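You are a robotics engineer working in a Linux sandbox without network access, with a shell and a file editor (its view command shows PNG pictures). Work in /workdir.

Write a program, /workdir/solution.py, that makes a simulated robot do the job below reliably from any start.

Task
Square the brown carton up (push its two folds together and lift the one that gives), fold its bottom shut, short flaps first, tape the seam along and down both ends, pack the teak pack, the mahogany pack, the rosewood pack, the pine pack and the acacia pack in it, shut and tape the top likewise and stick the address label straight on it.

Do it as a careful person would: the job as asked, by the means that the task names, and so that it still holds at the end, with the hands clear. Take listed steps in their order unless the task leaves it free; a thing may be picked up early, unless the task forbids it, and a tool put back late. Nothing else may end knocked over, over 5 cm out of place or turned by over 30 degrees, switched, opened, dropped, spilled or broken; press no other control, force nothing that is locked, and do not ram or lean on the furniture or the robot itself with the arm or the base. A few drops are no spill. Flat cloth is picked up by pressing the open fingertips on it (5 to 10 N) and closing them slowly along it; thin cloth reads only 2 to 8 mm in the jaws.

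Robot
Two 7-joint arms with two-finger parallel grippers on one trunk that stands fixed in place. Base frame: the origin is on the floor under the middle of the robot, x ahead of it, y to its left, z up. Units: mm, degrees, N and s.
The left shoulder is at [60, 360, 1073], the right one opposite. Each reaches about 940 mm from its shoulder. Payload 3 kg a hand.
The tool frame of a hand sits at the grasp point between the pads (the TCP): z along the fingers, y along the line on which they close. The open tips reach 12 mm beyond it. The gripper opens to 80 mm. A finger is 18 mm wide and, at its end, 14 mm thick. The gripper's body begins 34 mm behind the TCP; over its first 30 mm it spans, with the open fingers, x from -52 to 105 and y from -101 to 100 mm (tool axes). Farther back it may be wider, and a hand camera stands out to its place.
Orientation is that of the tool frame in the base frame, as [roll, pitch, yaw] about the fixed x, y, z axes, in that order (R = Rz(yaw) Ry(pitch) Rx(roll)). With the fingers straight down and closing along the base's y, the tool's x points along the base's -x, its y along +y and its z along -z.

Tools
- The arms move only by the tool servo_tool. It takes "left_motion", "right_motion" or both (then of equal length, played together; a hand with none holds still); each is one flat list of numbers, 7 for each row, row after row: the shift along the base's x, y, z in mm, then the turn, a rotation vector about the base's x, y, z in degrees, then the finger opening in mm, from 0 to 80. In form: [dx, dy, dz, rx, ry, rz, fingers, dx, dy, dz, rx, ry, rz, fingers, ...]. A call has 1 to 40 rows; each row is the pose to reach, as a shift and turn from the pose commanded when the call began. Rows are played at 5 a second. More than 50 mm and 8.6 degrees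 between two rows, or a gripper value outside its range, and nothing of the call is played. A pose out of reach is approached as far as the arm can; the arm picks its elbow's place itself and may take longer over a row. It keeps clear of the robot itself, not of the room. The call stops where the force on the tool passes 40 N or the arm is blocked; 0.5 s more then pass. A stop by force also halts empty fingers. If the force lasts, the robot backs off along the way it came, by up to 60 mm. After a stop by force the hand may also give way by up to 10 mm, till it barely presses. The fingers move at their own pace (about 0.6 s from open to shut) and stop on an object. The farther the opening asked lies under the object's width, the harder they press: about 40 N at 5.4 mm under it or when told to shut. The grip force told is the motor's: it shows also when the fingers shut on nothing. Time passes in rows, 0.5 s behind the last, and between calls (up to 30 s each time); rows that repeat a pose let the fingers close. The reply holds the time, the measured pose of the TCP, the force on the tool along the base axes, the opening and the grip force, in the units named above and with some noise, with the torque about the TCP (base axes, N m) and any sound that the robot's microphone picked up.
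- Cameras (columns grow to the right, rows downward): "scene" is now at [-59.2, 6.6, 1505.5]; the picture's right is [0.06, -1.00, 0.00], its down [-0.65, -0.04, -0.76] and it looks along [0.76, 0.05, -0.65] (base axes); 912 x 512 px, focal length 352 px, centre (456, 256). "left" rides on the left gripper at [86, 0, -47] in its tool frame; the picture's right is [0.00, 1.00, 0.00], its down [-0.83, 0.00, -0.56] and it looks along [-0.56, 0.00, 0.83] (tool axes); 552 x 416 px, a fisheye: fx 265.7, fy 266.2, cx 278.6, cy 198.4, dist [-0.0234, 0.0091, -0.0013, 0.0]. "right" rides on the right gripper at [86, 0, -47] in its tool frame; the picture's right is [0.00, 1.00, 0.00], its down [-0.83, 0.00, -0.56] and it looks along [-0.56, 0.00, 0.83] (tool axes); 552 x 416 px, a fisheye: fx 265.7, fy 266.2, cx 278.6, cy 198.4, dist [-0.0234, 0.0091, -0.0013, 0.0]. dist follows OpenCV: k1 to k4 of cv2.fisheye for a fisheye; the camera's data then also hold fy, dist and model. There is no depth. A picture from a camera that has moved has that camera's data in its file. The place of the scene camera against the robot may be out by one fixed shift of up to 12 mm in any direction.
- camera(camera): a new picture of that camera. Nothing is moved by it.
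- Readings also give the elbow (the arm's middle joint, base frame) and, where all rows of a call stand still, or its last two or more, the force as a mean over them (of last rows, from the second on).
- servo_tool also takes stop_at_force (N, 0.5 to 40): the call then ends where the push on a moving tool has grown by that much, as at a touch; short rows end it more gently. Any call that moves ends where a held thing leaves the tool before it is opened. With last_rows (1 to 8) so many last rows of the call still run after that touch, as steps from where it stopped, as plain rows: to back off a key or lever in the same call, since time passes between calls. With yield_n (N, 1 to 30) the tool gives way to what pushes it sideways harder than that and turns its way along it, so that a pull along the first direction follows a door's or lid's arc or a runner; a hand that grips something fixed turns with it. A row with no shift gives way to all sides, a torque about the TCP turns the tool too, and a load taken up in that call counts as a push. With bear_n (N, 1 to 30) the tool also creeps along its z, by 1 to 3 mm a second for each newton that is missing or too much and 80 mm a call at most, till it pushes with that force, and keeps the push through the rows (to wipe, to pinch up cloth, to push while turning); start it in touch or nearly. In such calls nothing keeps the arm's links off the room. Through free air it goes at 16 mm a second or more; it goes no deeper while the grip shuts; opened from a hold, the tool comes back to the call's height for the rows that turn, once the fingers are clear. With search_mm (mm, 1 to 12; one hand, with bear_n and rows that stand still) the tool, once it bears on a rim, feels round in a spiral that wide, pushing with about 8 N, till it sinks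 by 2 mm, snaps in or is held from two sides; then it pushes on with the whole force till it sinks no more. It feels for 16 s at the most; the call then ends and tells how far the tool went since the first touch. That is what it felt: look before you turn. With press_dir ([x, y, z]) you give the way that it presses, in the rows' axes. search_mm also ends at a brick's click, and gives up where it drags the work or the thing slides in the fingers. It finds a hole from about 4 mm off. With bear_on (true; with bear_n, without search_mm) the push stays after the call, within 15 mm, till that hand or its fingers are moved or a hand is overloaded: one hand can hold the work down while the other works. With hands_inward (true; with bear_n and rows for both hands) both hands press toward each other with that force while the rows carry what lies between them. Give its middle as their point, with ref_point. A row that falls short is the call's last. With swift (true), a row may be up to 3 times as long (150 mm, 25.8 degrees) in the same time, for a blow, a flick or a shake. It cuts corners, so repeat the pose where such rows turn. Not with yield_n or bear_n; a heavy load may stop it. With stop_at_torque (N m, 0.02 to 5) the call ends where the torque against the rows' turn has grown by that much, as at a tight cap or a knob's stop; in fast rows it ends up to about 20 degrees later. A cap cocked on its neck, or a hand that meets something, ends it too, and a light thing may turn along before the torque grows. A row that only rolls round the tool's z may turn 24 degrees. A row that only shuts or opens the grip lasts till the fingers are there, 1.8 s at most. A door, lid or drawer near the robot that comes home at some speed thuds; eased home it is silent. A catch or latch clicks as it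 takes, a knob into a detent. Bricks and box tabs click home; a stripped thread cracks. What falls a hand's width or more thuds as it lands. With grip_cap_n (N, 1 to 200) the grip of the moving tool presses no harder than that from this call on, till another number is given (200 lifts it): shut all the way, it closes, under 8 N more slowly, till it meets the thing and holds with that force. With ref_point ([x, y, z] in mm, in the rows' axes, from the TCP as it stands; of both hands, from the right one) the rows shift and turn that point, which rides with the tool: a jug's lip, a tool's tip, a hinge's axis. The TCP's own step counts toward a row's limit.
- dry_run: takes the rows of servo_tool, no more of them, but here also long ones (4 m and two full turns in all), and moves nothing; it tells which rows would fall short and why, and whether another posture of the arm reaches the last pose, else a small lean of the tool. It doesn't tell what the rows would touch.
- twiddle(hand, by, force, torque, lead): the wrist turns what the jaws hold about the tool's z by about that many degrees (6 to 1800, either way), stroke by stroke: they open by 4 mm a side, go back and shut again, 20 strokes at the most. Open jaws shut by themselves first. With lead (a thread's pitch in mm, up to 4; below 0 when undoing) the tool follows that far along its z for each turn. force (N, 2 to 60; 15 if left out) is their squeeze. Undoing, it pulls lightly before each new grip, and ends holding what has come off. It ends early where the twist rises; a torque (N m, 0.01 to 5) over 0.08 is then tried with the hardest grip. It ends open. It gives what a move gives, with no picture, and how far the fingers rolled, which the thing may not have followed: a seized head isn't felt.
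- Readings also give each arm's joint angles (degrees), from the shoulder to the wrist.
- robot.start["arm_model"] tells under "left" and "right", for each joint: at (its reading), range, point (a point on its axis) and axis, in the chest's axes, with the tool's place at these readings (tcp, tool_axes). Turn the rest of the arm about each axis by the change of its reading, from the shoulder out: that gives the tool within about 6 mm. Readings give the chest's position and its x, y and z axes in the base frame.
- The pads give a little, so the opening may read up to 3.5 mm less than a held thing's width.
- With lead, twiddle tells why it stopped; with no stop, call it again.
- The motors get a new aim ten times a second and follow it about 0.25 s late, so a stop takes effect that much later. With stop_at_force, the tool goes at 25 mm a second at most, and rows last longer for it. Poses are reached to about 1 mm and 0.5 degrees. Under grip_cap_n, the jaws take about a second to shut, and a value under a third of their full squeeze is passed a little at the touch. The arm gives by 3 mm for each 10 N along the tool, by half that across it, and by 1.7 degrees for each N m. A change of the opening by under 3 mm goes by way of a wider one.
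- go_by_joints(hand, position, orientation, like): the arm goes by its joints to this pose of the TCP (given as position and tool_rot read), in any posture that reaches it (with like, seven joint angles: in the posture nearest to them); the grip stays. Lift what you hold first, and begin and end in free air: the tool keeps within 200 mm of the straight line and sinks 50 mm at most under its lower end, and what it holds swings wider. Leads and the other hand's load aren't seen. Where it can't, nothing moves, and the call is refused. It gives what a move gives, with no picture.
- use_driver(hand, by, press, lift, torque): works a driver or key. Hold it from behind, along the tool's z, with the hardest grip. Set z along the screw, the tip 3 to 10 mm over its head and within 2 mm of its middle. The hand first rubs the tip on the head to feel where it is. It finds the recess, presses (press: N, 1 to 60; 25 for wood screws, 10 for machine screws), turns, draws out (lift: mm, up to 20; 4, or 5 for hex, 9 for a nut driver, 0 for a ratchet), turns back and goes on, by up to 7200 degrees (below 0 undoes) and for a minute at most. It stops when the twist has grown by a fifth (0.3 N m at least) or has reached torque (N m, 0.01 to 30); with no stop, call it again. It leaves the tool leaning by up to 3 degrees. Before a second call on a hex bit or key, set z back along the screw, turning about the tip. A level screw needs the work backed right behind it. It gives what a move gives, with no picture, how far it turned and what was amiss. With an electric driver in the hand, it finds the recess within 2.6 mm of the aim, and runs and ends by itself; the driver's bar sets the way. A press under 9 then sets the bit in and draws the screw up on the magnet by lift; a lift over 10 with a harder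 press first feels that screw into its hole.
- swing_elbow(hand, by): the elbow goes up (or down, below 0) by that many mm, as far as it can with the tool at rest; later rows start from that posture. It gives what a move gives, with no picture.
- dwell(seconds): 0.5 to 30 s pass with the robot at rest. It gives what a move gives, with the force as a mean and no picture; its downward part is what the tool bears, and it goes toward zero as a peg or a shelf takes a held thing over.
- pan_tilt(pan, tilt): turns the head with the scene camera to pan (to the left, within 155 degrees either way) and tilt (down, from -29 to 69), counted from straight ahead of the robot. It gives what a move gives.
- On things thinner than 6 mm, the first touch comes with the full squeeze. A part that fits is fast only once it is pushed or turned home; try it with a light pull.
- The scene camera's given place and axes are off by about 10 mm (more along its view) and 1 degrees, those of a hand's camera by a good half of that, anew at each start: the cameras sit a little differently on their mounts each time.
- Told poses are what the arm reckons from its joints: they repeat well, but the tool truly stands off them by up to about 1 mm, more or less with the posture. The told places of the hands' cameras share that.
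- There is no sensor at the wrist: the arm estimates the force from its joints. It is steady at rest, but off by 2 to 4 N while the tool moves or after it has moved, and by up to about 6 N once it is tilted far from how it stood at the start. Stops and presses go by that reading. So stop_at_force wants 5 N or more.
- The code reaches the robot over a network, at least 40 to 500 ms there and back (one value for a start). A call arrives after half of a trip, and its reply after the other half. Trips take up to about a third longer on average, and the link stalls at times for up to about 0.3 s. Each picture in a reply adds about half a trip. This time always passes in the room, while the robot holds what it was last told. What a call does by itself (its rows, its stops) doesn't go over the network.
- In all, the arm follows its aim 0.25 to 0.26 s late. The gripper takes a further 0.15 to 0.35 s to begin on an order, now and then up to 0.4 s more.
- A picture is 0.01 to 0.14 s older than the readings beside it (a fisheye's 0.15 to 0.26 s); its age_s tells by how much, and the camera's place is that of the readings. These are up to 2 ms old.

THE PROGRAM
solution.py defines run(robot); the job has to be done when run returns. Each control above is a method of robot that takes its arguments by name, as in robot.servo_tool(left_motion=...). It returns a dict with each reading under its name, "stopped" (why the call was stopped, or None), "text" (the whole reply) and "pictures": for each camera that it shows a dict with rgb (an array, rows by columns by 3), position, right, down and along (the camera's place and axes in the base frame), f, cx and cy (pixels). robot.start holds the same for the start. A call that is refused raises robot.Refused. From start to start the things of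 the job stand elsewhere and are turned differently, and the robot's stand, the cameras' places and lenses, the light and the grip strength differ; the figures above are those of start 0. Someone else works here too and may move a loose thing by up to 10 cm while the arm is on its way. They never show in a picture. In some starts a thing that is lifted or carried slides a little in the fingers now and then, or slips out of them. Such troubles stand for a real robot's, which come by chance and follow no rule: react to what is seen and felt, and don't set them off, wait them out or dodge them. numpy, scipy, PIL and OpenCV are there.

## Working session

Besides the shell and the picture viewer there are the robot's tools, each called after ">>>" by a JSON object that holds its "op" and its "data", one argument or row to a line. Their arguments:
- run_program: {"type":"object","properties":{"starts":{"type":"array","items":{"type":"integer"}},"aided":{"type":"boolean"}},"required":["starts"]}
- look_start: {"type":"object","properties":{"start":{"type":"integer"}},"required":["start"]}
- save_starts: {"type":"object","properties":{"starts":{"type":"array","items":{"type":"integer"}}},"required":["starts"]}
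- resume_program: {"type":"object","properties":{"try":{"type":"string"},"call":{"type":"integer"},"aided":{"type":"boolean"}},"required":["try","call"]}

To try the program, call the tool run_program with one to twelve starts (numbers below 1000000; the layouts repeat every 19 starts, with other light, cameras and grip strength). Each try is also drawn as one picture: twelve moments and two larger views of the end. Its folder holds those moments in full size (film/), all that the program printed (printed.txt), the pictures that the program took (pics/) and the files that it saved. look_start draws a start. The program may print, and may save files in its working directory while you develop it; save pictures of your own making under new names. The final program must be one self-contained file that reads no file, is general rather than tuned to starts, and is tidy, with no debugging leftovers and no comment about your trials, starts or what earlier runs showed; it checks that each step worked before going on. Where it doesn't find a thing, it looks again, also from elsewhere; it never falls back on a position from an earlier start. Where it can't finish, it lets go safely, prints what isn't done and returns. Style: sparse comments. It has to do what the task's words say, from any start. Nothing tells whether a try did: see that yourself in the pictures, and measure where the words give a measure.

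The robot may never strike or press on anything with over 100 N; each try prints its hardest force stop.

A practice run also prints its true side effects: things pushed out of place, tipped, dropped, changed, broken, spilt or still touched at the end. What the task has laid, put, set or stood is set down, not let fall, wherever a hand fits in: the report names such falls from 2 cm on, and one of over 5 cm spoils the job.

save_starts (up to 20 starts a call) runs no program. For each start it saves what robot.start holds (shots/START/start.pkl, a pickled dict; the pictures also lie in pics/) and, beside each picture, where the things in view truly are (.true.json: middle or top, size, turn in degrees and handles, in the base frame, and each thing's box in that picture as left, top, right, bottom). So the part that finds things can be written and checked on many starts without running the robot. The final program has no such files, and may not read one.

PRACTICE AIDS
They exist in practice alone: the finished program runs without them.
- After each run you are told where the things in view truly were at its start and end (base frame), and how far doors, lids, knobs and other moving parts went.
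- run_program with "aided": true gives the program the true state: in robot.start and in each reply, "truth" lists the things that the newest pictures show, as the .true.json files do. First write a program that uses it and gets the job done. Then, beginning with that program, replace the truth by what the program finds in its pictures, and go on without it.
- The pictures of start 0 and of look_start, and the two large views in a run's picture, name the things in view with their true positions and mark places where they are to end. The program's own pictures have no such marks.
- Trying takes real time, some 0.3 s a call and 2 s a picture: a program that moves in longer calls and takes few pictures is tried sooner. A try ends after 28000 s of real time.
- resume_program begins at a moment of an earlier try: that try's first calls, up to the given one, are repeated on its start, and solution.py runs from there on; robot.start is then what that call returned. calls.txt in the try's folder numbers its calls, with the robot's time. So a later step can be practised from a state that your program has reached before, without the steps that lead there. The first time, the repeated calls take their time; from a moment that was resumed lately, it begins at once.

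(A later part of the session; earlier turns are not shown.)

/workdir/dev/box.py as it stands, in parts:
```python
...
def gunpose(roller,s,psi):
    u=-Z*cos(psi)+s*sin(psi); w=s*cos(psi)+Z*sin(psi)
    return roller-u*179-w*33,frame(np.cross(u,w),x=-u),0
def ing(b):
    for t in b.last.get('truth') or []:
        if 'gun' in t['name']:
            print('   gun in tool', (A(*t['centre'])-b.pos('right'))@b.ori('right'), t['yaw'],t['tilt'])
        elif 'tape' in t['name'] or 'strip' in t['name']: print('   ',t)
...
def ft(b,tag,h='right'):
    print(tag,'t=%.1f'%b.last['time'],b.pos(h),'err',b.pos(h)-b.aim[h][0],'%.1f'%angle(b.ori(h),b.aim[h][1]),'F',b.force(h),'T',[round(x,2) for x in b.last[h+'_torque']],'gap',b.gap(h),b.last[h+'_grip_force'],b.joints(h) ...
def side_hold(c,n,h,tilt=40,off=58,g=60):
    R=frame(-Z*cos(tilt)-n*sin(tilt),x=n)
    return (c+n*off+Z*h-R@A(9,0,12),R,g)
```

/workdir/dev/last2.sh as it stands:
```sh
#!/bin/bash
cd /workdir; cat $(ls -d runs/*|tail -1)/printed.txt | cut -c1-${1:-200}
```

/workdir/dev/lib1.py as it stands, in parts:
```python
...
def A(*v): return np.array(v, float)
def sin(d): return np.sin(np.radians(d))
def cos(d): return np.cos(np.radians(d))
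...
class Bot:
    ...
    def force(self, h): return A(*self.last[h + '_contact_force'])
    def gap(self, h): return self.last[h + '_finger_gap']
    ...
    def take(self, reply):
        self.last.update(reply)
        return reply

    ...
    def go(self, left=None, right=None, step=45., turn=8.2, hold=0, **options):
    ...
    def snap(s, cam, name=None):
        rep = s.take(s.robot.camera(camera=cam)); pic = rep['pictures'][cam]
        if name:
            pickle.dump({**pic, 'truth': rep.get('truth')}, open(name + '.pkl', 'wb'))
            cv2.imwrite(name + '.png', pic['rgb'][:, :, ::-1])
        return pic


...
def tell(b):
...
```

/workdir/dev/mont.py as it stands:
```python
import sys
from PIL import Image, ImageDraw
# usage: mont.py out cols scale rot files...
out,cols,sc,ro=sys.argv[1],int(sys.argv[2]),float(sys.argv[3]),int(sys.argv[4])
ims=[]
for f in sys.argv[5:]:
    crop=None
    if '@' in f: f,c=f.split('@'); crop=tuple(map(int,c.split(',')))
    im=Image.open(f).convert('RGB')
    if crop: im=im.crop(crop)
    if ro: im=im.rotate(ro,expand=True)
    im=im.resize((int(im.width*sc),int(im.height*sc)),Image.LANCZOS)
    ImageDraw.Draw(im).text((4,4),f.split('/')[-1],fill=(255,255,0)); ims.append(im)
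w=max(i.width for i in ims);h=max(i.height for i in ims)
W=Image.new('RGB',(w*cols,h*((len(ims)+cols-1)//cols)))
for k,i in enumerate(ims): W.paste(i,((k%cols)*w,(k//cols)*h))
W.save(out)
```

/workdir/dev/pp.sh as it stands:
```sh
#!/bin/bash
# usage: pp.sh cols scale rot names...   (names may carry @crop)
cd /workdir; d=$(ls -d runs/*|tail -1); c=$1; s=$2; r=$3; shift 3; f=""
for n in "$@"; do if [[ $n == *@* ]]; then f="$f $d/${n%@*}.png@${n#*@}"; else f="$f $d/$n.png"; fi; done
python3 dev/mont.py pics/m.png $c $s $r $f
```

View /workdir/pics/m.png

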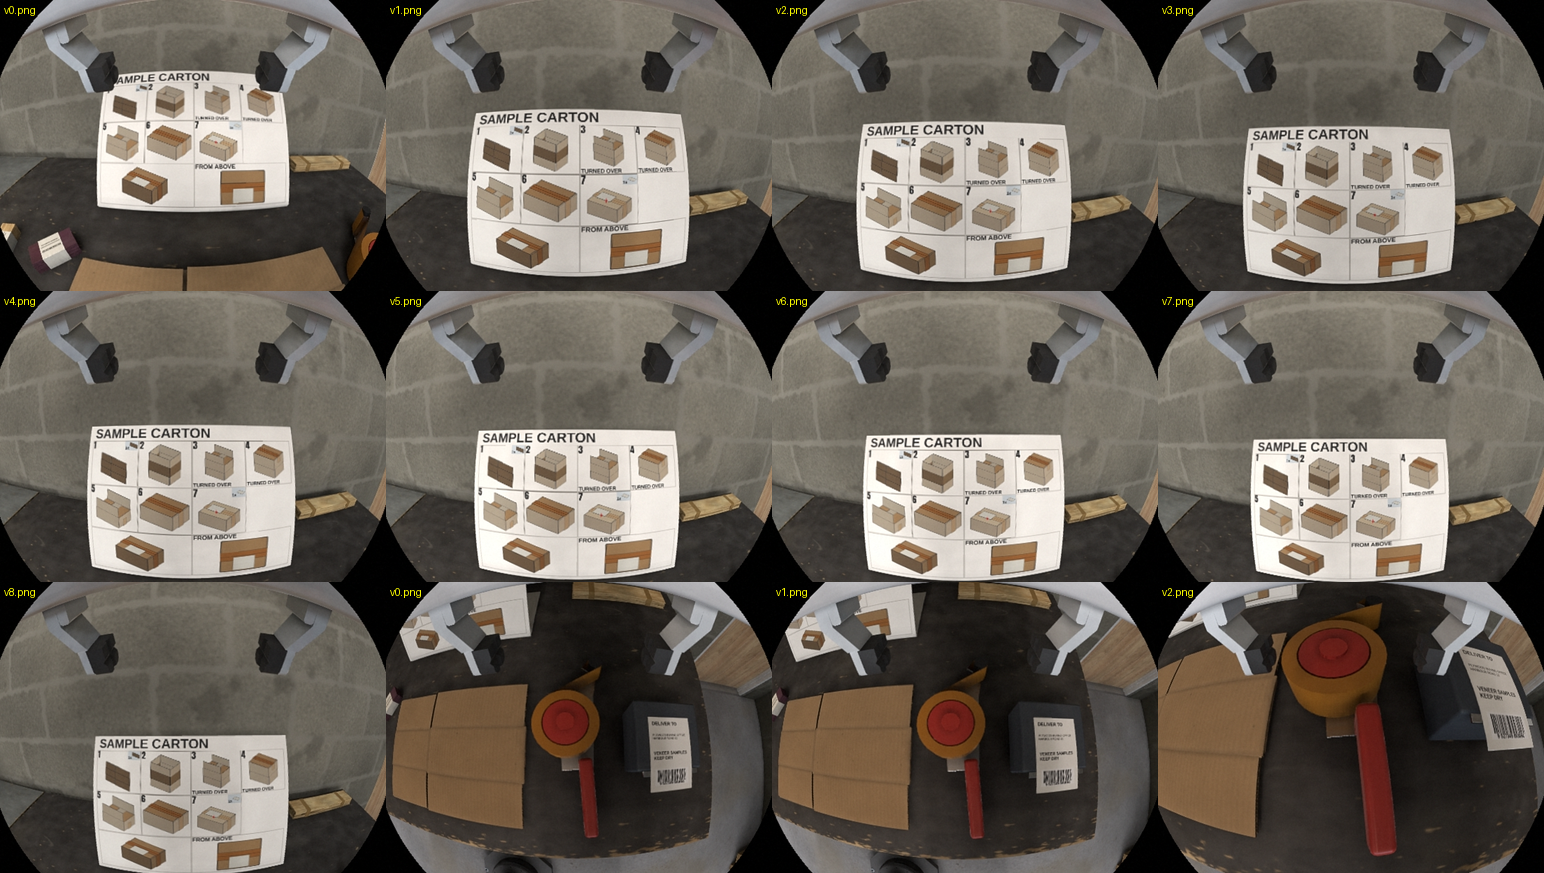

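```bash
cd /workdir; python3 - <<'EOF'
import cv2
i=cv2.rotate(cv2.imread('runs/003_start6/v1.png'),cv2.ROTATE_180)[150:400,110:440]
cv2.imwrite('pics/m.png',cv2.resize(i,None,fx=4.2,fy=4.2,interpolation=cv2.INTER_CUBIC))
EOF
```

```text
(no output)
```

View /workdir/pics/m.png

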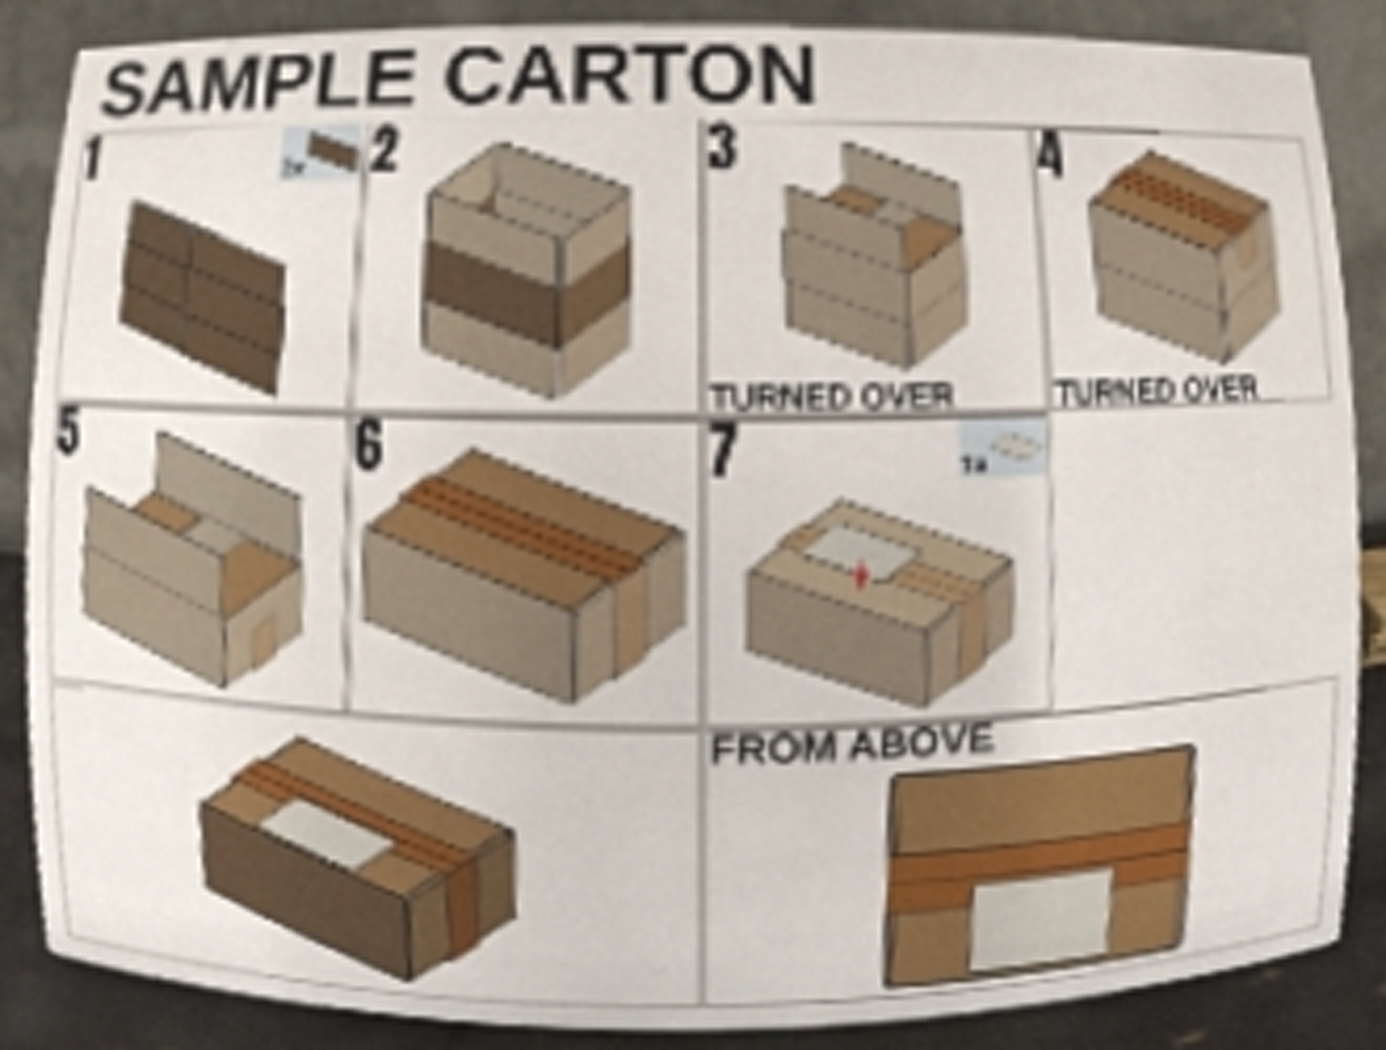

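```bash
cd /workdir/dev; cat > e21.py <<'EOF'
def run(robot):
    b=Bot(robot)
    c=A(666,-90,928.3); s=-X
    b.aim['right']=gunpose(c+Z*10+X*20,s,-15); c2=c+X*30;b.aim['left']=side_hold(c2,Y,-6)
    E=A(541-1.75,-90,928.3)
    b.go(right=[gunpose(E+Z*9.5+X*8,s,0)],step=15,hold=1); ft(b,'edge')
    b.go(right=[gunpose(E+(Z*cos(a)+s*sin(a))*(9.5-a/18),s,5-a*63/90) for a in (0,15,30,45,60,75,90)],step=8,hold=1); ft(b,'round')
    for z in (15,30,45,60,72):
        b.go(right=[gunpose(E+s*3-Z*z,s,-60)],step=10,hold=1); ft(b,'down %d'%z)
    b.snap('scene','c'); tell(b); ing(b)
    for o in (20,40,60,80,100,120):
        b.go(right=[gunpose(E+s*o-Z*72,s,-50)],step=8,hold=1); ft(b,'away %d'%o); b.snap('scene','o%d'%o)
        if 'snap' in b.last['text']: break
    b.go(right=[gunpose(E+s*100-Y*200,s,-40)]); b.snap('scene','d'); tell(b); ing(b)
EOF
cat lib1.py box.py e21.py > ../solution.py
```

```text
(no output)
```

>>> {"op": "resume_program", "data": {
  "try": "030_start10",
  "call": 128,
  "aided": true
}}

```text
start 10: the program ran to its end; ended at 234 s after 22 calls; force stops 0; side effects: sample carton front bottom is still touched; sample gun is still touched; picture: runs/033_start10/film.png
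truly, at the start (base frame, mm): brown carton middle [659.0, 54.0, 742.0], turned -85.0 degrees; teak pack middle [621.0, 258.0, 754.0], turned 57.0 degrees; brown carton inside top [615.0, 50.0, 828.0], turned -85.0 degrees; mahogany pack middle [859.0, 233.0, 754.0], turned 117.0 degrees; rosewood pack middle [889.0, 369.0, 754.0], turned 131.0 degrees; pine pack middle [882.0, -46.0, 754.0], turned 58.0 degrees; acacia pack middle [605.0, 427.0, 754.0], turned 75.0 degrees; address label middle [688.0, -508.0, 815.0], turned -82.0 degrees; brown carton back bottom flap middle [580.0, -123.0, 752.0], turned to 0.0 degrees (shut 90.0, open 0.0); brown carton right bottom flap middle [587.0, -158.0, 745.0], turned to -0.0 degrees (shut 90.0, open 0.0); brown carton back wall middle [673.0, -115.0, 752.0], turned to 178.0 degrees (shut 90.0, open 0.0); brown carton back top flap middle [767.0, -108.0, 752.0], turned to 0.0 degrees (shut 90.0, open 0.0); brown carton front bottom flap middle [566.0, 46.0, 742.0], turned to 0.0 degrees (shut 90.0, open 0.0); brown carton left bottom flap middle [567.0, 82.0, 749.0], turned to 0.0 degrees (shut 90.0, open 0.0); brown carton left wall middle [656.0, 89.0, 749.0], turned to 2.0 degrees (shut 90.0, open 0.0); red tape gun middle [807.0, -302.0, 769.0], turned 20.0 degrees
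truly, at the end (base frame, mm): brown carton middle [666.0, -3.0, 876.0], turned -180.0 degrees; teak pack middle [621.0, 258.0, 754.0], turned 57.0 degrees; brown carton inside top [667.0, -90.0, 921.0], turned -180.0 degrees; mahogany pack middle [859.0, 233.0, 754.0], turned 117.0 degrees; rosewood pack middle [889.0, 369.0, 754.0], turned 131.0 degrees; acacia pack middle [605.0, 427.0, 754.0], turned 75.0 degrees; address label middle [688.0, -508.0, 815.0], turned -82.0 degrees; brown carton front bottom flap middle [667.0, -47.0, 927.0], turned to 90.3 degrees (shut 90.0, open 0.0); red tape gun middle [386.0, -291.0, 1065.0], turned 0.0 degrees; brown carton back bottom flap middle [660.0, -134.0, 927.0], turned to 90.1 degrees (shut 90.0, open 0.0); brown carton right bottom flap middle [585.0, -92.0, 923.0], turned to 90.0 degrees (shut 90.0, open 0.0); brown carton back wall middle [661.0, -177.0, 876.0], turned to 92.3 degrees (shut 90.0, open 0.0); brown carton front top flap middle [666.0, -4.0, 783.0], turned to 0.8 degrees (shut 90.0, open 0.0); brown carton right wall middle [542.0, -91.0, 876.0], turned to 87.7 degrees (shut 90.0, open 0.0); brown carton back top flap middle [661.0, -177.0, 783.0], turned to 0.6 degrees (shut 90.0, open 0.0); brown carton right top flap middle [542.0, -91.0, 787.0], turned to -0.0 degrees (shut 90.0, open 0.0)
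truly, parts that move: brown carton back bottom flap turns from 90 (shut) to 0 (open) degrees: 0 at the start, 0 to 90.3 on the way, 90.1 at the end; brown carton right bottom flap turns from 90 (shut) to 0 (open) degrees: -0 at the start, -0 to 90 on the way, 90 at the end; brown carton back wall turns from 90 (shut) to 0 (open) degrees: 178 at the start, 92.3 to 178 on the way, 92.3 at the end; brown carton back top flap turns from 90 (shut) to 0 (open) degrees: 0 at the start, 0 to 1.3 on the way, 0.6 at the end; brown carton front bottom flap turns from 90 (shut) to 0 (open) degrees: 0 at the start, 0 to 90.3 on the way, 90.3 at the end; brown carton left bottom flap turns from 90 (shut) to 0 (open) degrees: 0 at the start, 0 to 0 on the way, 0 at the end; brown carton left wall turns from 90 (shut) to 0 (open) degrees: 2 at the start, 2 to 2 on the way, 2 at the end; brown carton right wall turns from 90 (shut) to 0 (open) degrees: 87.7 at the start, 87.7 to 87.7 on the way, 87.7 at the end
edge t=206.9 [ 579.8  -89.4 1119.4] err [-0.5  0.6  2.6] 0.9 F [-0.7  1.3 11.7] T [-0.43, 0.52, -0.12] gap 22.1 22.2 [-51  15  63 125  88  73  48] ['heard: rip, rip']
round t=214.2 [ 399.5  -89.9 1050. ] err [-0.9  0.1 -1.1] 1.1 F [-5.7 -0.7 -0.3] T [-0.48, 0.65, -0.21] gap 22.6 22.0 [-50 -24  61 159 110 102 -20] []
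down 15 t=215.5 [ 396.6  -90.3 1031.1] err [-1.1 -0.3 -0.3] 1.3 F [-3.6 -1.1  0. ] T [-0.72, 0.58, 0.11] gap 22.6 22.0 [-52 -20  64 159 108 100 -25] []
down 30 t=216.8 [ 396.8  -90.  1015.4] err [-0.9  0.  -1. ] 1.3 F [-5.  -1.7 -0.5] T [-0.69, 0.69, -0.12] gap 22.6 22.9 [-56 -16  68 159 107  97 -29] []
down 45 t=218.0 [ 397.   -89.8 1000.9] err [-0.7  0.2 -0.5] 1.4 F [-4.5  0.4  0.4] T [-0.68, 0.73, -0.11] gap 22.6 22.2 [-60  -9  72 158 105  93 -32] []
down 60 t=219.3 [396.9 -89.8 986. ] err [-0.8  0.2 -0.4] 1.2 F [-3.9  0.1 -0.1] T [-0.68, 0.48, -0.17] gap 22.6 22.3 [-63   0  75 157 101  85 -36] []
down 72 t=220.6 [397.4 -90.  973.8] err [-0.3  0.  -0.6] 1.4 F [-6.3 -0.4 -0.1] T [-0.76, 0.67, -0.26] gap 22.6 21.8 [-64  10  75 156  97  76 -39] []
    T: C [666.0, -4.0, 876.0] yaw -180.0 tilt 90; back B 90; front B 90; front T 1; in [667.0, -90.0, 921.0] -180.0; right B 90
   gun in tool [-39.6  15.   -0.8] -1.0 90
away 20 t=222.6 [402.6 -89.5 996.3] err [-0.7  0.5 -0.3] 0.3 F [-1.1 -2.4  0.5] T [-0.85, 0.29, -0.14] gap 22.6 22.0 [-64  -4  75 156 102  88 -25] []
away 40 t=224.5 [382.6 -90.3 996.7] err [-0.7 -0.3  0.1] 0.3 F [-3.1 -1.7 -0.5] T [-0.57, 0.31, -0.24] gap 22.6 21.6 [-59 -12  72 160 106  95 -24] []
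away 60 t=226.3 [362.9 -90.2 996.4] err [-0.4 -0.2 -0.2] 0.3 F [-0.8  1.  -1.1] T [-0.46, 0.33, 0.09] gap 22.6 21.8 [-55 -18  69 164 109 100 -23] ['heard: snap']
away 80 t=228.1 [342.7 -90.4 995.8] err [-0.6 -0.4 -0.8] 0.3 F [-3.9  0.4 -0.5] T [-0.54, 0.47, -0.28] gap 22.6 22.2 [-50 -22  66 167 111 102 -23] []
away 100 t=229.9 [322.7 -90.2 996.3] err [-0.6 -0.2 -0.3] 0.3 F [-2.9  0.2  0.3] T [-0.69, 0.5, -0.08] gap 22.6 21.8 [-45 -27  63 171 114 105 -21] []
away 120 t=231.7 [303.1 -90.3 995.9] err [-0.2 -0.3 -0.7] 0.3 F [-5.  -1.7 -0.9] T [-0.64, 0.31, -0.47] gap 22.6 21.8 [-28 -22  47 174 112  98 -24] []
    T: C [666.0, -3.0, 876.0] yaw -180.0 tilt 90; back B 90; back T 1; front B 90; front T 1; in [667.0, -90.0, 921.0] -180.0; right B 90
   gun in tool [-39.8  15.   -0.4] 0.0 90
```

```bash
cd /workdir; dev/last2.sh | head -6; C=@330,150,650,390; dev/pp.sh 3 1.7 0 c$C o20$C o40$C o60$C o80$C d$C
```

```text
edge t=206.9 [ 579.8  -89.4 1119.4] err [-0.5  0.6  2.6] 0.9 F [-0.7  1.3 11.7] T [-0.43, 0.52, -0.12] gap 22.1 22.2 [-51  15  63 125  88  73  48] ['heard: rip, rip']
round t=214.2 [ 399.5  -89.9 1050. ] err [-0.9  0.1 -1.1] 1.1 F [-5.7 -0.7 -0.3] T [-0.48, 0.65, -0.21] gap 22.6 22.0 [-50 -24  61 159 110 102 -20] []
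down 15 t=215.5 [ 396.6  -90.3 1031.1] err [-1.1 -0.3 -0.3] 1.3 F [-3.6 -1.1  0. ] T [-0.72, 0.58, 0.11] gap 22.6 22.0 [-52 -20  64 159 108 100 -25] []
down 30 t=216.8 [ 396.8  -90.  1015.4] err [-0.9  0.  -1. ] 1.3 F [-5.  -1.7 -0.5] T [-0.69, 0.69, -0.12] gap 22.6 22.9 [-56 -16  68 159 107  97 -29] []
down 45 t=218.0 [ 397.   -89.8 1000.9] err [-0.7  0.2 -0.5] 1.4 F [-4.5  0.4  0.4] T [-0.68, 0.73, -0.11] gap 22.6 22.2 [-60  -9  72 158 105  93 -32] []
down 60 t=219.3 [396.9 -89.8 986. ] err [-0.8  0.2 -0.4] 1.2 F [-3.9  0.1 -0.1] T [-0.68, 0.48, -0.17] gap 22.6 22.3 [-63   0  75 157 101  85 -36] []
```

View /workdir/pics/m.png

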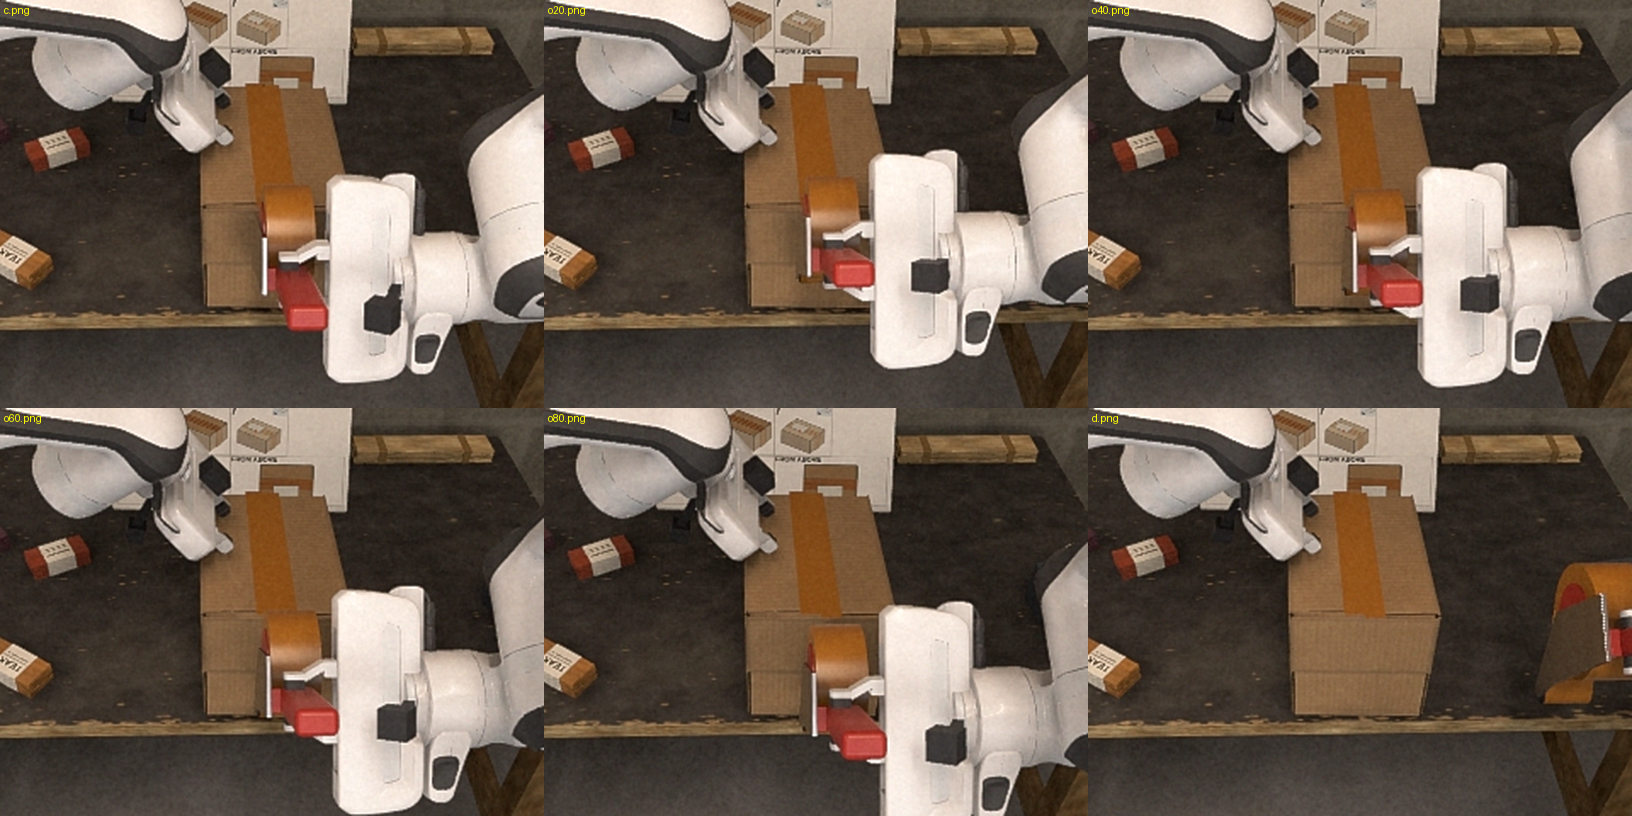

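```bash
cd /workdir/dev
cat > e22.py <<'EOF'
def run(robot):
    b=Bot(robot)
    c=A(666,-90,928.3); s=-X
    b.aim['right']=gunpose(c+Z*10+X*20,s,-15); c2=c+X*30;b.aim['left']=side_hold(c2,Y,-6)
    E=A(541-1.75,-90,928.3)
    b.go(right=[gunpose(E+Z*9.5+X*8,s,-10)],step=15,hold=1); ft(b,'edge')
    b.go(right=[gunpose(E+Z*10.5+X*4,s,-10)]+[gunpose(E+(Z*cos(a)+s*sin(a))*(13-0),s,-10-a*70/90) for a in (20,45,70,90)]+[gunpose(E+s*13-Z*10,s,-80)],step=8,hold=1); ft(b,'round')
    for z,o in ((10,9),(20,9),(30,9),(40,9),(50,9),(60,9),(70,9)):
        b.go(right=[gunpose(E+s*o-Z*z,s,-80)],step=10,hold=1); ft(b,'down %d'%z)
    b.snap('scene','c'); tell(b); ing(b)
    for psi in (-60,-52,-47,-44,-41,-38):
        out=max(13,27.9*-cos(psi+90+69))
        b.go(right=[gunpose(E+s*(out-3)-Z*70,s,psi)],step=10,turn=4,hold=1); ft(b,psi)
        if 'snap' in b.last['text']: break
    b.go(right=[gunpose(E+s*60-Z*70,s,psi)],step=8,hold=1); ft(b,'away')
    b.go(right=[gunpose(E+s*60-Y*200,s,-40)]); b.snap('scene','d'); tell(b); ing(b)
EOF
cat lib1.py box.py e22.py > ../solution.py
```

```text
(no output)
```

>>> {"op": "resume_program", "data": {
  "try": "030_start10",
  "call": 128,
  "aided": true
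}}

```text
start 10: the program ran to its end; ended at 236 s after 19 calls; force stops 0; side effects: sample carton front bottom is still touched; sample gun is still touched; picture: runs/034_start10/film.png
truly, at the start (base frame, mm): brown carton middle [659.0, 54.0, 742.0], turned -85.0 degrees; teak pack middle [621.0, 258.0, 754.0], turned 57.0 degrees; brown carton inside top [615.0, 50.0, 828.0], turned -85.0 degrees; mahogany pack middle [859.0, 233.0, 754.0], turned 117.0 degrees; rosewood pack middle [889.0, 369.0, 754.0], turned 131.0 degrees; pine pack middle [882.0, -46.0, 754.0], turned 58.0 degrees; acacia pack middle [605.0, 427.0, 754.0], turned 75.0 degrees; address label middle [688.0, -508.0, 815.0], turned -82.0 degrees; brown carton back bottom flap middle [580.0, -123.0, 752.0], turned to 0.0 degrees (shut 90.0, open 0.0); brown carton right bottom flap middle [587.0, -158.0, 745.0], turned to -0.0 degrees (shut 90.0, open 0.0); brown carton back wall middle [673.0, -115.0, 752.0], turned to 178.0 degrees (shut 90.0, open 0.0); brown carton back top flap middle [767.0, -108.0, 752.0], turned to 0.0 degrees (shut 90.0, open 0.0); brown carton front bottom flap middle [566.0, 46.0, 742.0], turned to 0.0 degrees (shut 90.0, open 0.0); brown carton left bottom flap middle [567.0, 82.0, 749.0], turned to 0.0 degrees (shut 90.0, open 0.0); brown carton left wall middle [656.0, 89.0, 749.0], turned to 2.0 degrees (shut 90.0, open 0.0); red tape gun middle [807.0, -302.0, 769.0], turned 20.0 degrees
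truly, at the end (base frame, mm): brown carton middle [668.0, -3.0, 876.0], turned -179.0 degrees; teak pack middle [621.0, 258.0, 754.0], turned 57.0 degrees; brown carton inside top [669.0, -90.0, 921.0], turned -179.0 degrees; mahogany pack middle [859.0, 233.0, 754.0], turned 117.0 degrees; rosewood pack middle [889.0, 369.0, 754.0], turned 131.0 degrees; acacia pack middle [605.0, 427.0, 754.0], turned 75.0 degrees; address label middle [688.0, -508.0, 815.0], turned -82.0 degrees; brown carton front bottom flap middle [669.0, -46.0, 927.0], turned to 90.3 degrees (shut 90.0, open 0.0); red tape gun middle [427.0, -292.0, 1066.0], turned -1.0 degrees; brown carton back bottom flap middle [664.0, -134.0, 927.0], turned to 90.1 degrees (shut 90.0, open 0.0); brown carton right bottom flap middle [587.0, -93.0, 923.0], turned to 90.0 degrees (shut 90.0, open 0.0); brown carton back wall middle [664.0, -177.0, 876.0], turned to 92.2 degrees (shut 90.0, open 0.0); brown carton front top flap middle [668.0, -4.0, 783.0], turned to 1.1 degrees (shut 90.0, open 0.0); brown carton right wall middle [544.0, -92.0, 876.0], turned to 87.8 degrees (shut 90.0, open 0.0); brown carton back top flap middle [664.0, -176.0, 783.0], turned to 0.6 degrees (shut 90.0, open 0.0); brown carton right top flap middle [544.0, -92.0, 786.0], turned to -0.0 degrees (shut 90.0, open 0.0)
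truly, parts that move: brown carton back bottom flap turns from 90 (shut) to 0 (open) degrees: 0 at the start, 0 to 90.3 on the way, 90.1 at the end; brown carton right bottom flap turns from 90 (shut) to 0 (open) degrees: -0 at the start, -0 to 90 on the way, 90 at the end; brown carton back wall turns from 90 (shut) to 0 (open) degrees: 178 at the start, 92.2 to 178 on the way, 92.2 at the end; brown carton back top flap turns from 90 (shut) to 0 (open) degrees: 0 at the start, 0 to 1.3 on the way, 0.6 at the end; brown carton front bottom flap turns from 90 (shut) to 0 (open) degrees: 0 at the start, 0 to 90.3 on the way, 90.3 at the end; brown carton left bottom flap turns from 90 (shut) to 0 (open) degrees: 0 at the start, 0 to 0 on the way, 0 at the end; brown carton left wall turns from 90 (shut) to 0 (open) degrees: 2 at the start, 2 to 2 on the way, 2 at the end; brown carton right wall turns from 90 (shut) to 0 (open) degrees: 87.7 at the start, 87.7 to 87.8 on the way, 87.8 at the end
6  75 164 109  99 -56] []
down 10 t=216.5 [357.7 -90.6 980.8] err [-2.  -0.6 -1.1] 0.7 F [-6.9 -1.5 -0.1] T [-0.8, 0.8, -0.11] gap 22.1 22.6 [-61 -15  76 164 108  98 -56] ['heard: rip']
down 20 t=217.6 [357.5 -90.5 970.8] err [-2.2 -0.5 -1.1] 0.6 F [-7.1 -2.   1.2] T [-0.78, 0.55, -0.21] gap 22.1 21.8 [-67 -10  81 163 106  95 -59] ['heard: rip']
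down 30 t=218.6 [358.1 -90.1 961.2] err [-1.6 -0.1 -0.7] 0.9 F [-6.6 -0.4  1. ] T [-0.78, 0.64, -0.35] gap 22.1 21.9 [-70   6  82 162 100  80 -63] []
down 40 t=219.7 [357.8 -90.  951.1] err [-1.9  0.  -0.8] 0.7 F [-5.8  1.1  0.5] T [-0.62, 0.45, -0.2] gap 22.1 22.2 [-64  13  76 161  97  75 -66] ['heard: rip']
down 50 t=220.8 [358.7 -90.2 941.3] err [-1.  -0.2 -0.6] 0.9 F [-5.9 -2.3 -2.2] T [-0.44, 0.74, -0.07] gap 22.1 21.8 [-60  18  71 160  96  71 -68] []
down 60 t=221.9 [358.4 -90.2 931.5] err [-1.3 -0.2 -0.4] 0.7 F [-5.3  0.1  0.5] T [-0.62, 0.62, -0.04] gap 22.1 21.6 [-57  21  68 159  95  69 -70] []
down 70 t=223.0 [358.3 -90.3 921.4] err [-1.4 -0.3 -0.5] 0.6 F [-5.5 -0.4  0.3] T [-0.7, 0.57, -0.14] gap 22.1 22.2 [-55  24  64 158  94  67 -71] []
    T: C [667.0, -3.0, 876.0] yaw -179.0 tilt 90; back B 90; front B 90; front T 1; in [668.0, -90.0, 921.0] -179.0; right B 90
   gun in tool [-39.2  17.1  -0.8] 0.0 90
-60 t=225.6 [389.8 -90.2 976.3] err [-0.9 -0.2 -0.1] 0.4 F [-1.8 -0.7  0.5] T [-0.86, 0.41, -0.07] gap 22.1 21.8 [-68   9  80 157  97  78 -40] []
-52 t=227.2 [408.3 -90.7 994.2] err [-0.2 -0.7 -0.3] 0.5 F [-3.5 -0.6 -0.1] T [-0.63, 0.51, -0.3] gap 22.1 22.2 [-75   0  86 155 100  85 -27] []
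-47 t=228.5 [ 419.9  -90.3 1004.1] err [-0.9 -0.3 -0.4] 0.3 F [-2.8  0.8  0.2] T [-0.76, 0.39, -0.16] gap 22.1 21.9 [-59  -1  70 154 100  86 -20] []
-44 t=229.6 [ 428.   -90.1 1009.9] err [-0.6 -0.1 -0.1] 0.3 F [-3.2 -1.   1.7] T [-0.94, 0.36, -0.15] gap 22.1 21.8 [-59   0  70 152 100  85 -16] []
-41 t=230.6 [ 434.7  -89.7 1014.8] err [-1.9  0.3 -0.2] 0.9 F [-11.1  -0.9   3. ] T [-0.84, 0.73, -0.63] gap 22.1 22.3 [-59   0  70 151 100  85 -12] []
-38 t=231.7 [ 440.5  -89.6 1019.2] err [-3.2  0.4 -0.5] 0.9 F [-14.7  -1.9   3.1] T [-0.74, 0.7, -0.7] gap 22.1 21.9 [-59   0  70 150  99  85  -8] []
away t=234.0 [ 394.9  -90.8 1019.4] err [-0.2 -0.8 -0.3] 0.2 F [-3.9 -1.  -1.8] T [-0.39, 0.26, -0.22] gap 22.1 21.5 [-54 -16  65 159 106  97  -7] []
    T: C [668.0, -3.0, 876.0] yaw -179.0 tilt 90; back B 90; back T 1; front B 90; front T 1; in [669.0, -90.0, 921.0] -179.0; right B 90
   gun in tool [-39.3  16.6  -2.4] -1.0 89
```

```bash
cd /workdir; dev/last2.sh | head -7; C=@330,150,650,390; dev/pp.sh 2 2 0 c$C d$C
```

```text
edge t=207.3 [ 548.9  -89.8 1123.7] err [0.2 0.2 3.9] 0.8 F [-2.1 -1.8 15.9] T [-0.51, -0.24, -0.27] gap 22.9 22.2 [-57   5  67 131  93  80  36] ['heard: rip, rip']
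round t=215.4 [355.  -89.9 981.1] err [-0.7  0.1 -0.8] 0.6 F [-0.9 -1.6  0.1] T [-0.78, 0.35, 0.16] gap 22.1 21.9 [-60 -16  75 164 109  99 -56] []
down 10 t=216.5 [357.7 -90.6 980.8] err [-2.  -0.6 -1.1] 0.7 F [-6.9 -1.5 -0.1] T [-0.8, 0.8, -0.11] gap 22.1 22.6 [-61 -15  76 164 108  98 -56] ['heard: rip']
down 20 t=217.6 [357.5 -90.5 970.8] err [-2.2 -0.5 -1.1] 0.6 F [-7.1 -2.   1.2] T [-0.78, 0.55, -0.21] gap 22.1 21.8 [-67 -10  81 163 106  95 -59] ['heard: rip']
down 30 t=218.6 [358.1 -90.1 961.2] err [-1.6 -0.1 -0.7] 0.9 F [-6.6 -0.4  1. ] T [-0.78, 0.64, -0.35] gap 22.1 21.9 [-70   6  82 162 100  80 -63] []
down 40 t=219.7 [357.8 -90.  951.1] err [-1.9  0.  -0.8] 0.7 F [-5.8  1.1  0.5] T [-0.62, 0.45, -0.2] gap 22.1 22.2 [-64  13  76 161  97  75 -66] ['heard: rip']
down 50 t=220.8 [358.7 -90.2 941.3] err [-1.  -0.2 -0.6] 0.9 F [-5.9 -2.3 -2.2] T [-0.44, 0.74, -0.07] gap 22.1 21.8 [-60  18  71 160  96  71 -68] []
```

View /workdir/pics/m.png

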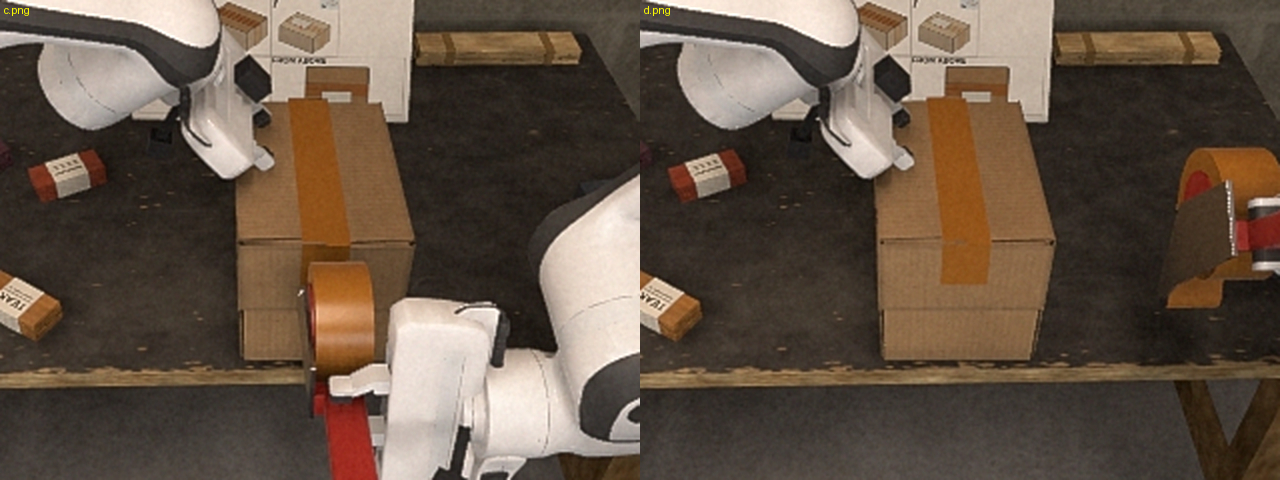

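```bash
cd /workdir/dev
cat > e23.py <<'EOF'
def run(robot):
    b=Bot(robot)
    c=A(666,-90,928.3); s=-X
    far=A(799.75,-90,928.3)
    def ft2(tag):
        r=b.take(b.robot.dwell(seconds=1.5)); print('   mean',b.force('right'),b.last['right_torque'],b.gap('right'),[l for l in b.last['text'].split('\n') if 'heard' in l])
    def ramp(f,vals,tag):
        for v in vals:
            b.go(right=[f(v)],step=4,hold=4)
            H=[l for l in b.last['text'].split('\n') if 'heard' in l]
            print(tag,v,b.force('right'),b.last['right_torque'][1],b.gap('right'),H)
            if H: break
    b.go(right=[gunpose(far+X*20+Z*10,s,-10),gunpose(far+X*10-Z*50,s,0)],hold=1)
    ramp(lambda p:gunpose(far-X*p-Z*50,s,0),[-2,2,3,4,5,6,7,8,10,12,14],'w50')
    ramp(lambda p:gunpose(far-X*12-Z*p,s,0),[50,45,40,35,30,25],'z')
    ramp(lambda p:gunpose(far-X*12-Z*p,s,0),[25,20,15,10,5],'z')
    E=far-X*13
    b.go(right=[gunpose(far+X*3-Z*5,s,0),gunpose(E+A(12,0,14),s,-5),gunpose(E+A(-5,0,15),s,-10),gunpose(E+A(-5,0,10),s,-10),gunpose(E+A(-25,0,10),s,-10)],step=10,hold=1); ft(b,'top')
    b.go(right=[gunpose(E+A(-25,0,18),s,-10),gunpose(E+A(-50,0,18),s,35)],hold=1)
    ramp(lambda p:gunpose(E+A(-50,0,13-p),s,35),[-2,1,2,3,4,5,6,7,8,10,12,14],'p35')
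    b.go(right=[gunpose(E+A(-50,0,18),s,35),gunpose(E+A(-72,0,18),s,-25)],hold=1)
    ramp(lambda p:gunpose(E+A(-72,0,13-p),s,-25),[-2,0,.5,1,1.5,2,2.5,3,4,5],'m25')
EOF
cat lib1.py box.py e23.py > ../solution.py
```

```text
(no output)
```

>>> {"op": "resume_program", "data": {
  "try": "027_start10",
  "call": 102,
  "aided": true
}}

```text
start 10: the program ran to its end; ended at 248 s after 42 calls; force stops 0; side effects: sample carton back bottom is still touched; sample carton front bottom is still touched; sample gun is still touched; picture: runs/035_start10/film.png
truly, at the start (base frame, mm): brown carton middle [659.0, 54.0, 742.0], turned -85.0 degrees; teak pack middle [621.0, 258.0, 754.0], turned 57.0 degrees; brown carton inside top [615.0, 50.0, 828.0], turned -85.0 degrees; mahogany pack middle [859.0, 233.0, 754.0], turned 117.0 degrees; rosewood pack middle [889.0, 369.0, 754.0], turned 131.0 degrees; pine pack middle [882.0, -46.0, 754.0], turned 58.0 degrees; acacia pack middle [605.0, 427.0, 754.0], turned 75.0 degrees; address label middle [688.0, -508.0, 815.0], turned -82.0 degrees; brown carton back bottom flap middle [580.0, -123.0, 752.0], turned to 0.0 degrees (shut 90.0, open 0.0); brown carton right bottom flap middle [587.0, -158.0, 745.0], turned to -0.0 degrees (shut 90.0, open 0.0); brown carton back wall middle [673.0, -115.0, 752.0], turned to 178.0 degrees (shut 90.0, open 0.0); brown carton back top flap middle [767.0, -108.0, 752.0], turned to 0.0 degrees (shut 90.0, open 0.0); brown carton front bottom flap middle [566.0, 46.0, 742.0], turned to 0.0 degrees (shut 90.0, open 0.0); brown carton left bottom flap middle [567.0, 82.0, 749.0], turned to 0.0 degrees (shut 90.0, open 0.0); brown carton left wall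 middle [656.0, 89.0, 749.0], turned to 2.0 degrees (shut 90.0, open 0.0); red tape gun middle [807.0, -302.0, 769.0], turned 20.0 degrees
truly, at the end (base frame, mm): brown carton middle [666.0, -3.0, 876.0], turned -180.0 degrees; teak pack middle [621.0, 258.0, 754.0], turned 57.0 degrees; rosewood pack middle [889.0, 369.0, 754.0], turned 131.0 degrees; acacia pack middle [605.0, 427.0, 754.0], turned 75.0 degrees; address label middle [688.0, -508.0, 815.0], turned -82.0 degrees; brown carton right bottom flap middle [584.0, -92.0, 923.0], turned to 90.0 degrees (shut 90.0, open 0.0); red tape gun middle [700.0, -91.0, 1090.0], turned 0.0 degrees; brown carton right wall middle [541.0, -90.0, 876.0], turned to 87.7 degrees (shut 90.0, open 0.0); brown carton back bottom flap middle [659.0, -134.0, 927.0], turned to 90.3 degrees (shut 90.0, open 0.0); brown carton front bottom flap middle [666.0, -47.0, 927.0], turned to 90.3 degrees (shut 90.0, open 0.0); brown carton back wall middle [659.0, -177.0, 876.0], turned to 92.3 degrees (shut 90.0, open 0.0); brown carton right top flap middle [541.0, -90.0, 786.0], turned to -0.0 degrees (shut 90.0, open 0.0); brown carton back top flap middle [659.0, -176.0, 783.0], turned to 1.0 degrees (shut 90.0, open 0.0); brown carton front top flap middle [666.0, -4.0, 783.0], turned to 0.6 degrees (shut 90.0, open 0.0)
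truly, parts that move: brown carton back bottom flap turns from 90 (shut) to 0 (open) degrees: 0 at the start, 0 to 90.3 on the way, 90.3 at the end; brown carton right bottom flap turns from 90 (shut) to 0 (open) degrees: -0 at the start, -0 to 90 on the way, 90 at the end; brown carton back wall turns from 90 (shut) to 0 (open) degrees: 178 at the start, 92.3 to 178 on the way, 92.3 at the end; brown carton back top flap turns from 90 (shut) to 0 (open) degrees: 0 at the start, 0 to 1.2 on the way, 1 at the end; brown carton front bottom flap turns from 90 (shut) to 0 (open) degrees: 0 at the start, 0 to 90.3 on the way, 90.3 at the end; brown carton left bottom flap turns from 90 (shut) to 0 (open) degrees: 0 at the start, 0 to 90 on the way, 90 at the end; brown carton left wall turns from 90 (shut) to 0 (open) degrees: 2 at the start, 2 to 87.7 on the way, 87.7 at the end; brown carton right wall turns from 90 (shut) to 0 (open) degrees: 87.7 at the start, 87.7 to 87.7 on the way, 87.7 at the end
r as the arm can: row 1 (row 1: joint 2, 7 at its end (1 is at the shoulder); short by 4.0 mm and 6.0 degrees)']
p35 1 [-0.8 -0.8  0. ] -0.06 22.1 []
  STOP short ['right hand out of reach, approached as far as the arm can: row 1 (row 1: joint 2, 7 at its end (1 is at the shoulder); short by 3.0 mm and 5.0 degrees)']
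p35 2 [ 0.2 -1.1 -2. ] 0.0 22.1 []
  STOP short ['right hand out of reach, approached as far as the arm can: row 1 (row 1: joint 2, 7 at its end (1 is at the shoulder); short by 4.0 mm and 5.0 degrees)']
p35 3 [-3.  -1.7 -0.7] -0.1 22.1 []
  STOP short ['right hand out of reach, approached as far as the arm can: row 1 (row 1: joint 2, 7 at its end (1 is at the shoulder); short by 4.0 mm and 4.0 degrees)']
p35 4 [-2.2 -0.2 -2. ] -0.05 22.1 []
  STOP short ['right hand out of reach, approached as far as the arm can: row 1 (row 1: joint 2, 7 at its end (1 is at the shoulder); short by 4.0 mm and 3.0 degrees)']
p35 5 [-1.6  0.4 -1. ] -0.06 22.1 []
  STOP short ['right hand out of reach, approached as far as the arm can: row 1 (row 1: joint 2, 7 at its end (1 is at the shoulder); short by 4.0 mm and 3.0 degrees)']
p35 6 [-3.6  0.  -1.5] -0.08 22.1 []
  STOP short ['right hand out of reach, approached as far as the arm can: row 1 (row 1: joint 2, 7 at its end (1 is at the shoulder); short by 4.0 mm and 3.0 degrees)']
p35 7 [-4.   0.  -1.5] 0.01 22.1 []
  STOP short ['right hand out of reach, approached as far as the arm can: row 1 (row 1: joint 2, 7 at its end (1 is at the shoulder); short by 4.0 mm and 3.0 degrees)']
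p35 8 [-1.   0.4 -1.8] -0.04 22.1 []
  STOP short ['right hand out of reach, approached as far as the arm can: row 1 (row 1: joint 2, 7 at its end (1 is at the shoulder); short by 4.0 mm and 3.0 degrees)']
p35 10 [-1.3  0.3 -1.7] -0.04 22.1 []
  STOP short ['right hand out of reach, approached as far as the arm can: row 1 (row 1: joint 2, 7 at its end (1 is at the shoulder); short by 4.0 mm and 2.0 degrees)']
p35 12 [-3.2 -1.1 -0.8] -0.02 22.1 []
  STOP short ['right hand out of reach, approached as far as the arm can: row 1 (row 1: joint 2, 7 at its end (1 is at the shoulder); short by 4.0 mm and 2.0 degrees)']
p35 14 [-4.2 -1.1 -1.1] -0.12 22.1 []
  STOP short ['right hand out of reach, approached as far as the arm can: row 1 (row 1: joint 2, 7 at its end (1 is at the shoulder); short by 5.0 mm and 5.0 degrees)']
m25 -2 [-2.5 -2.8 -0.2] 0.3 22.1 []
m25 0 [-3.  -1.6  3.2] 0.28 22.1 []
m25 0.5 [-4.9 -1.3  7.5] 0.14 22.1 ['heard: rip']
```

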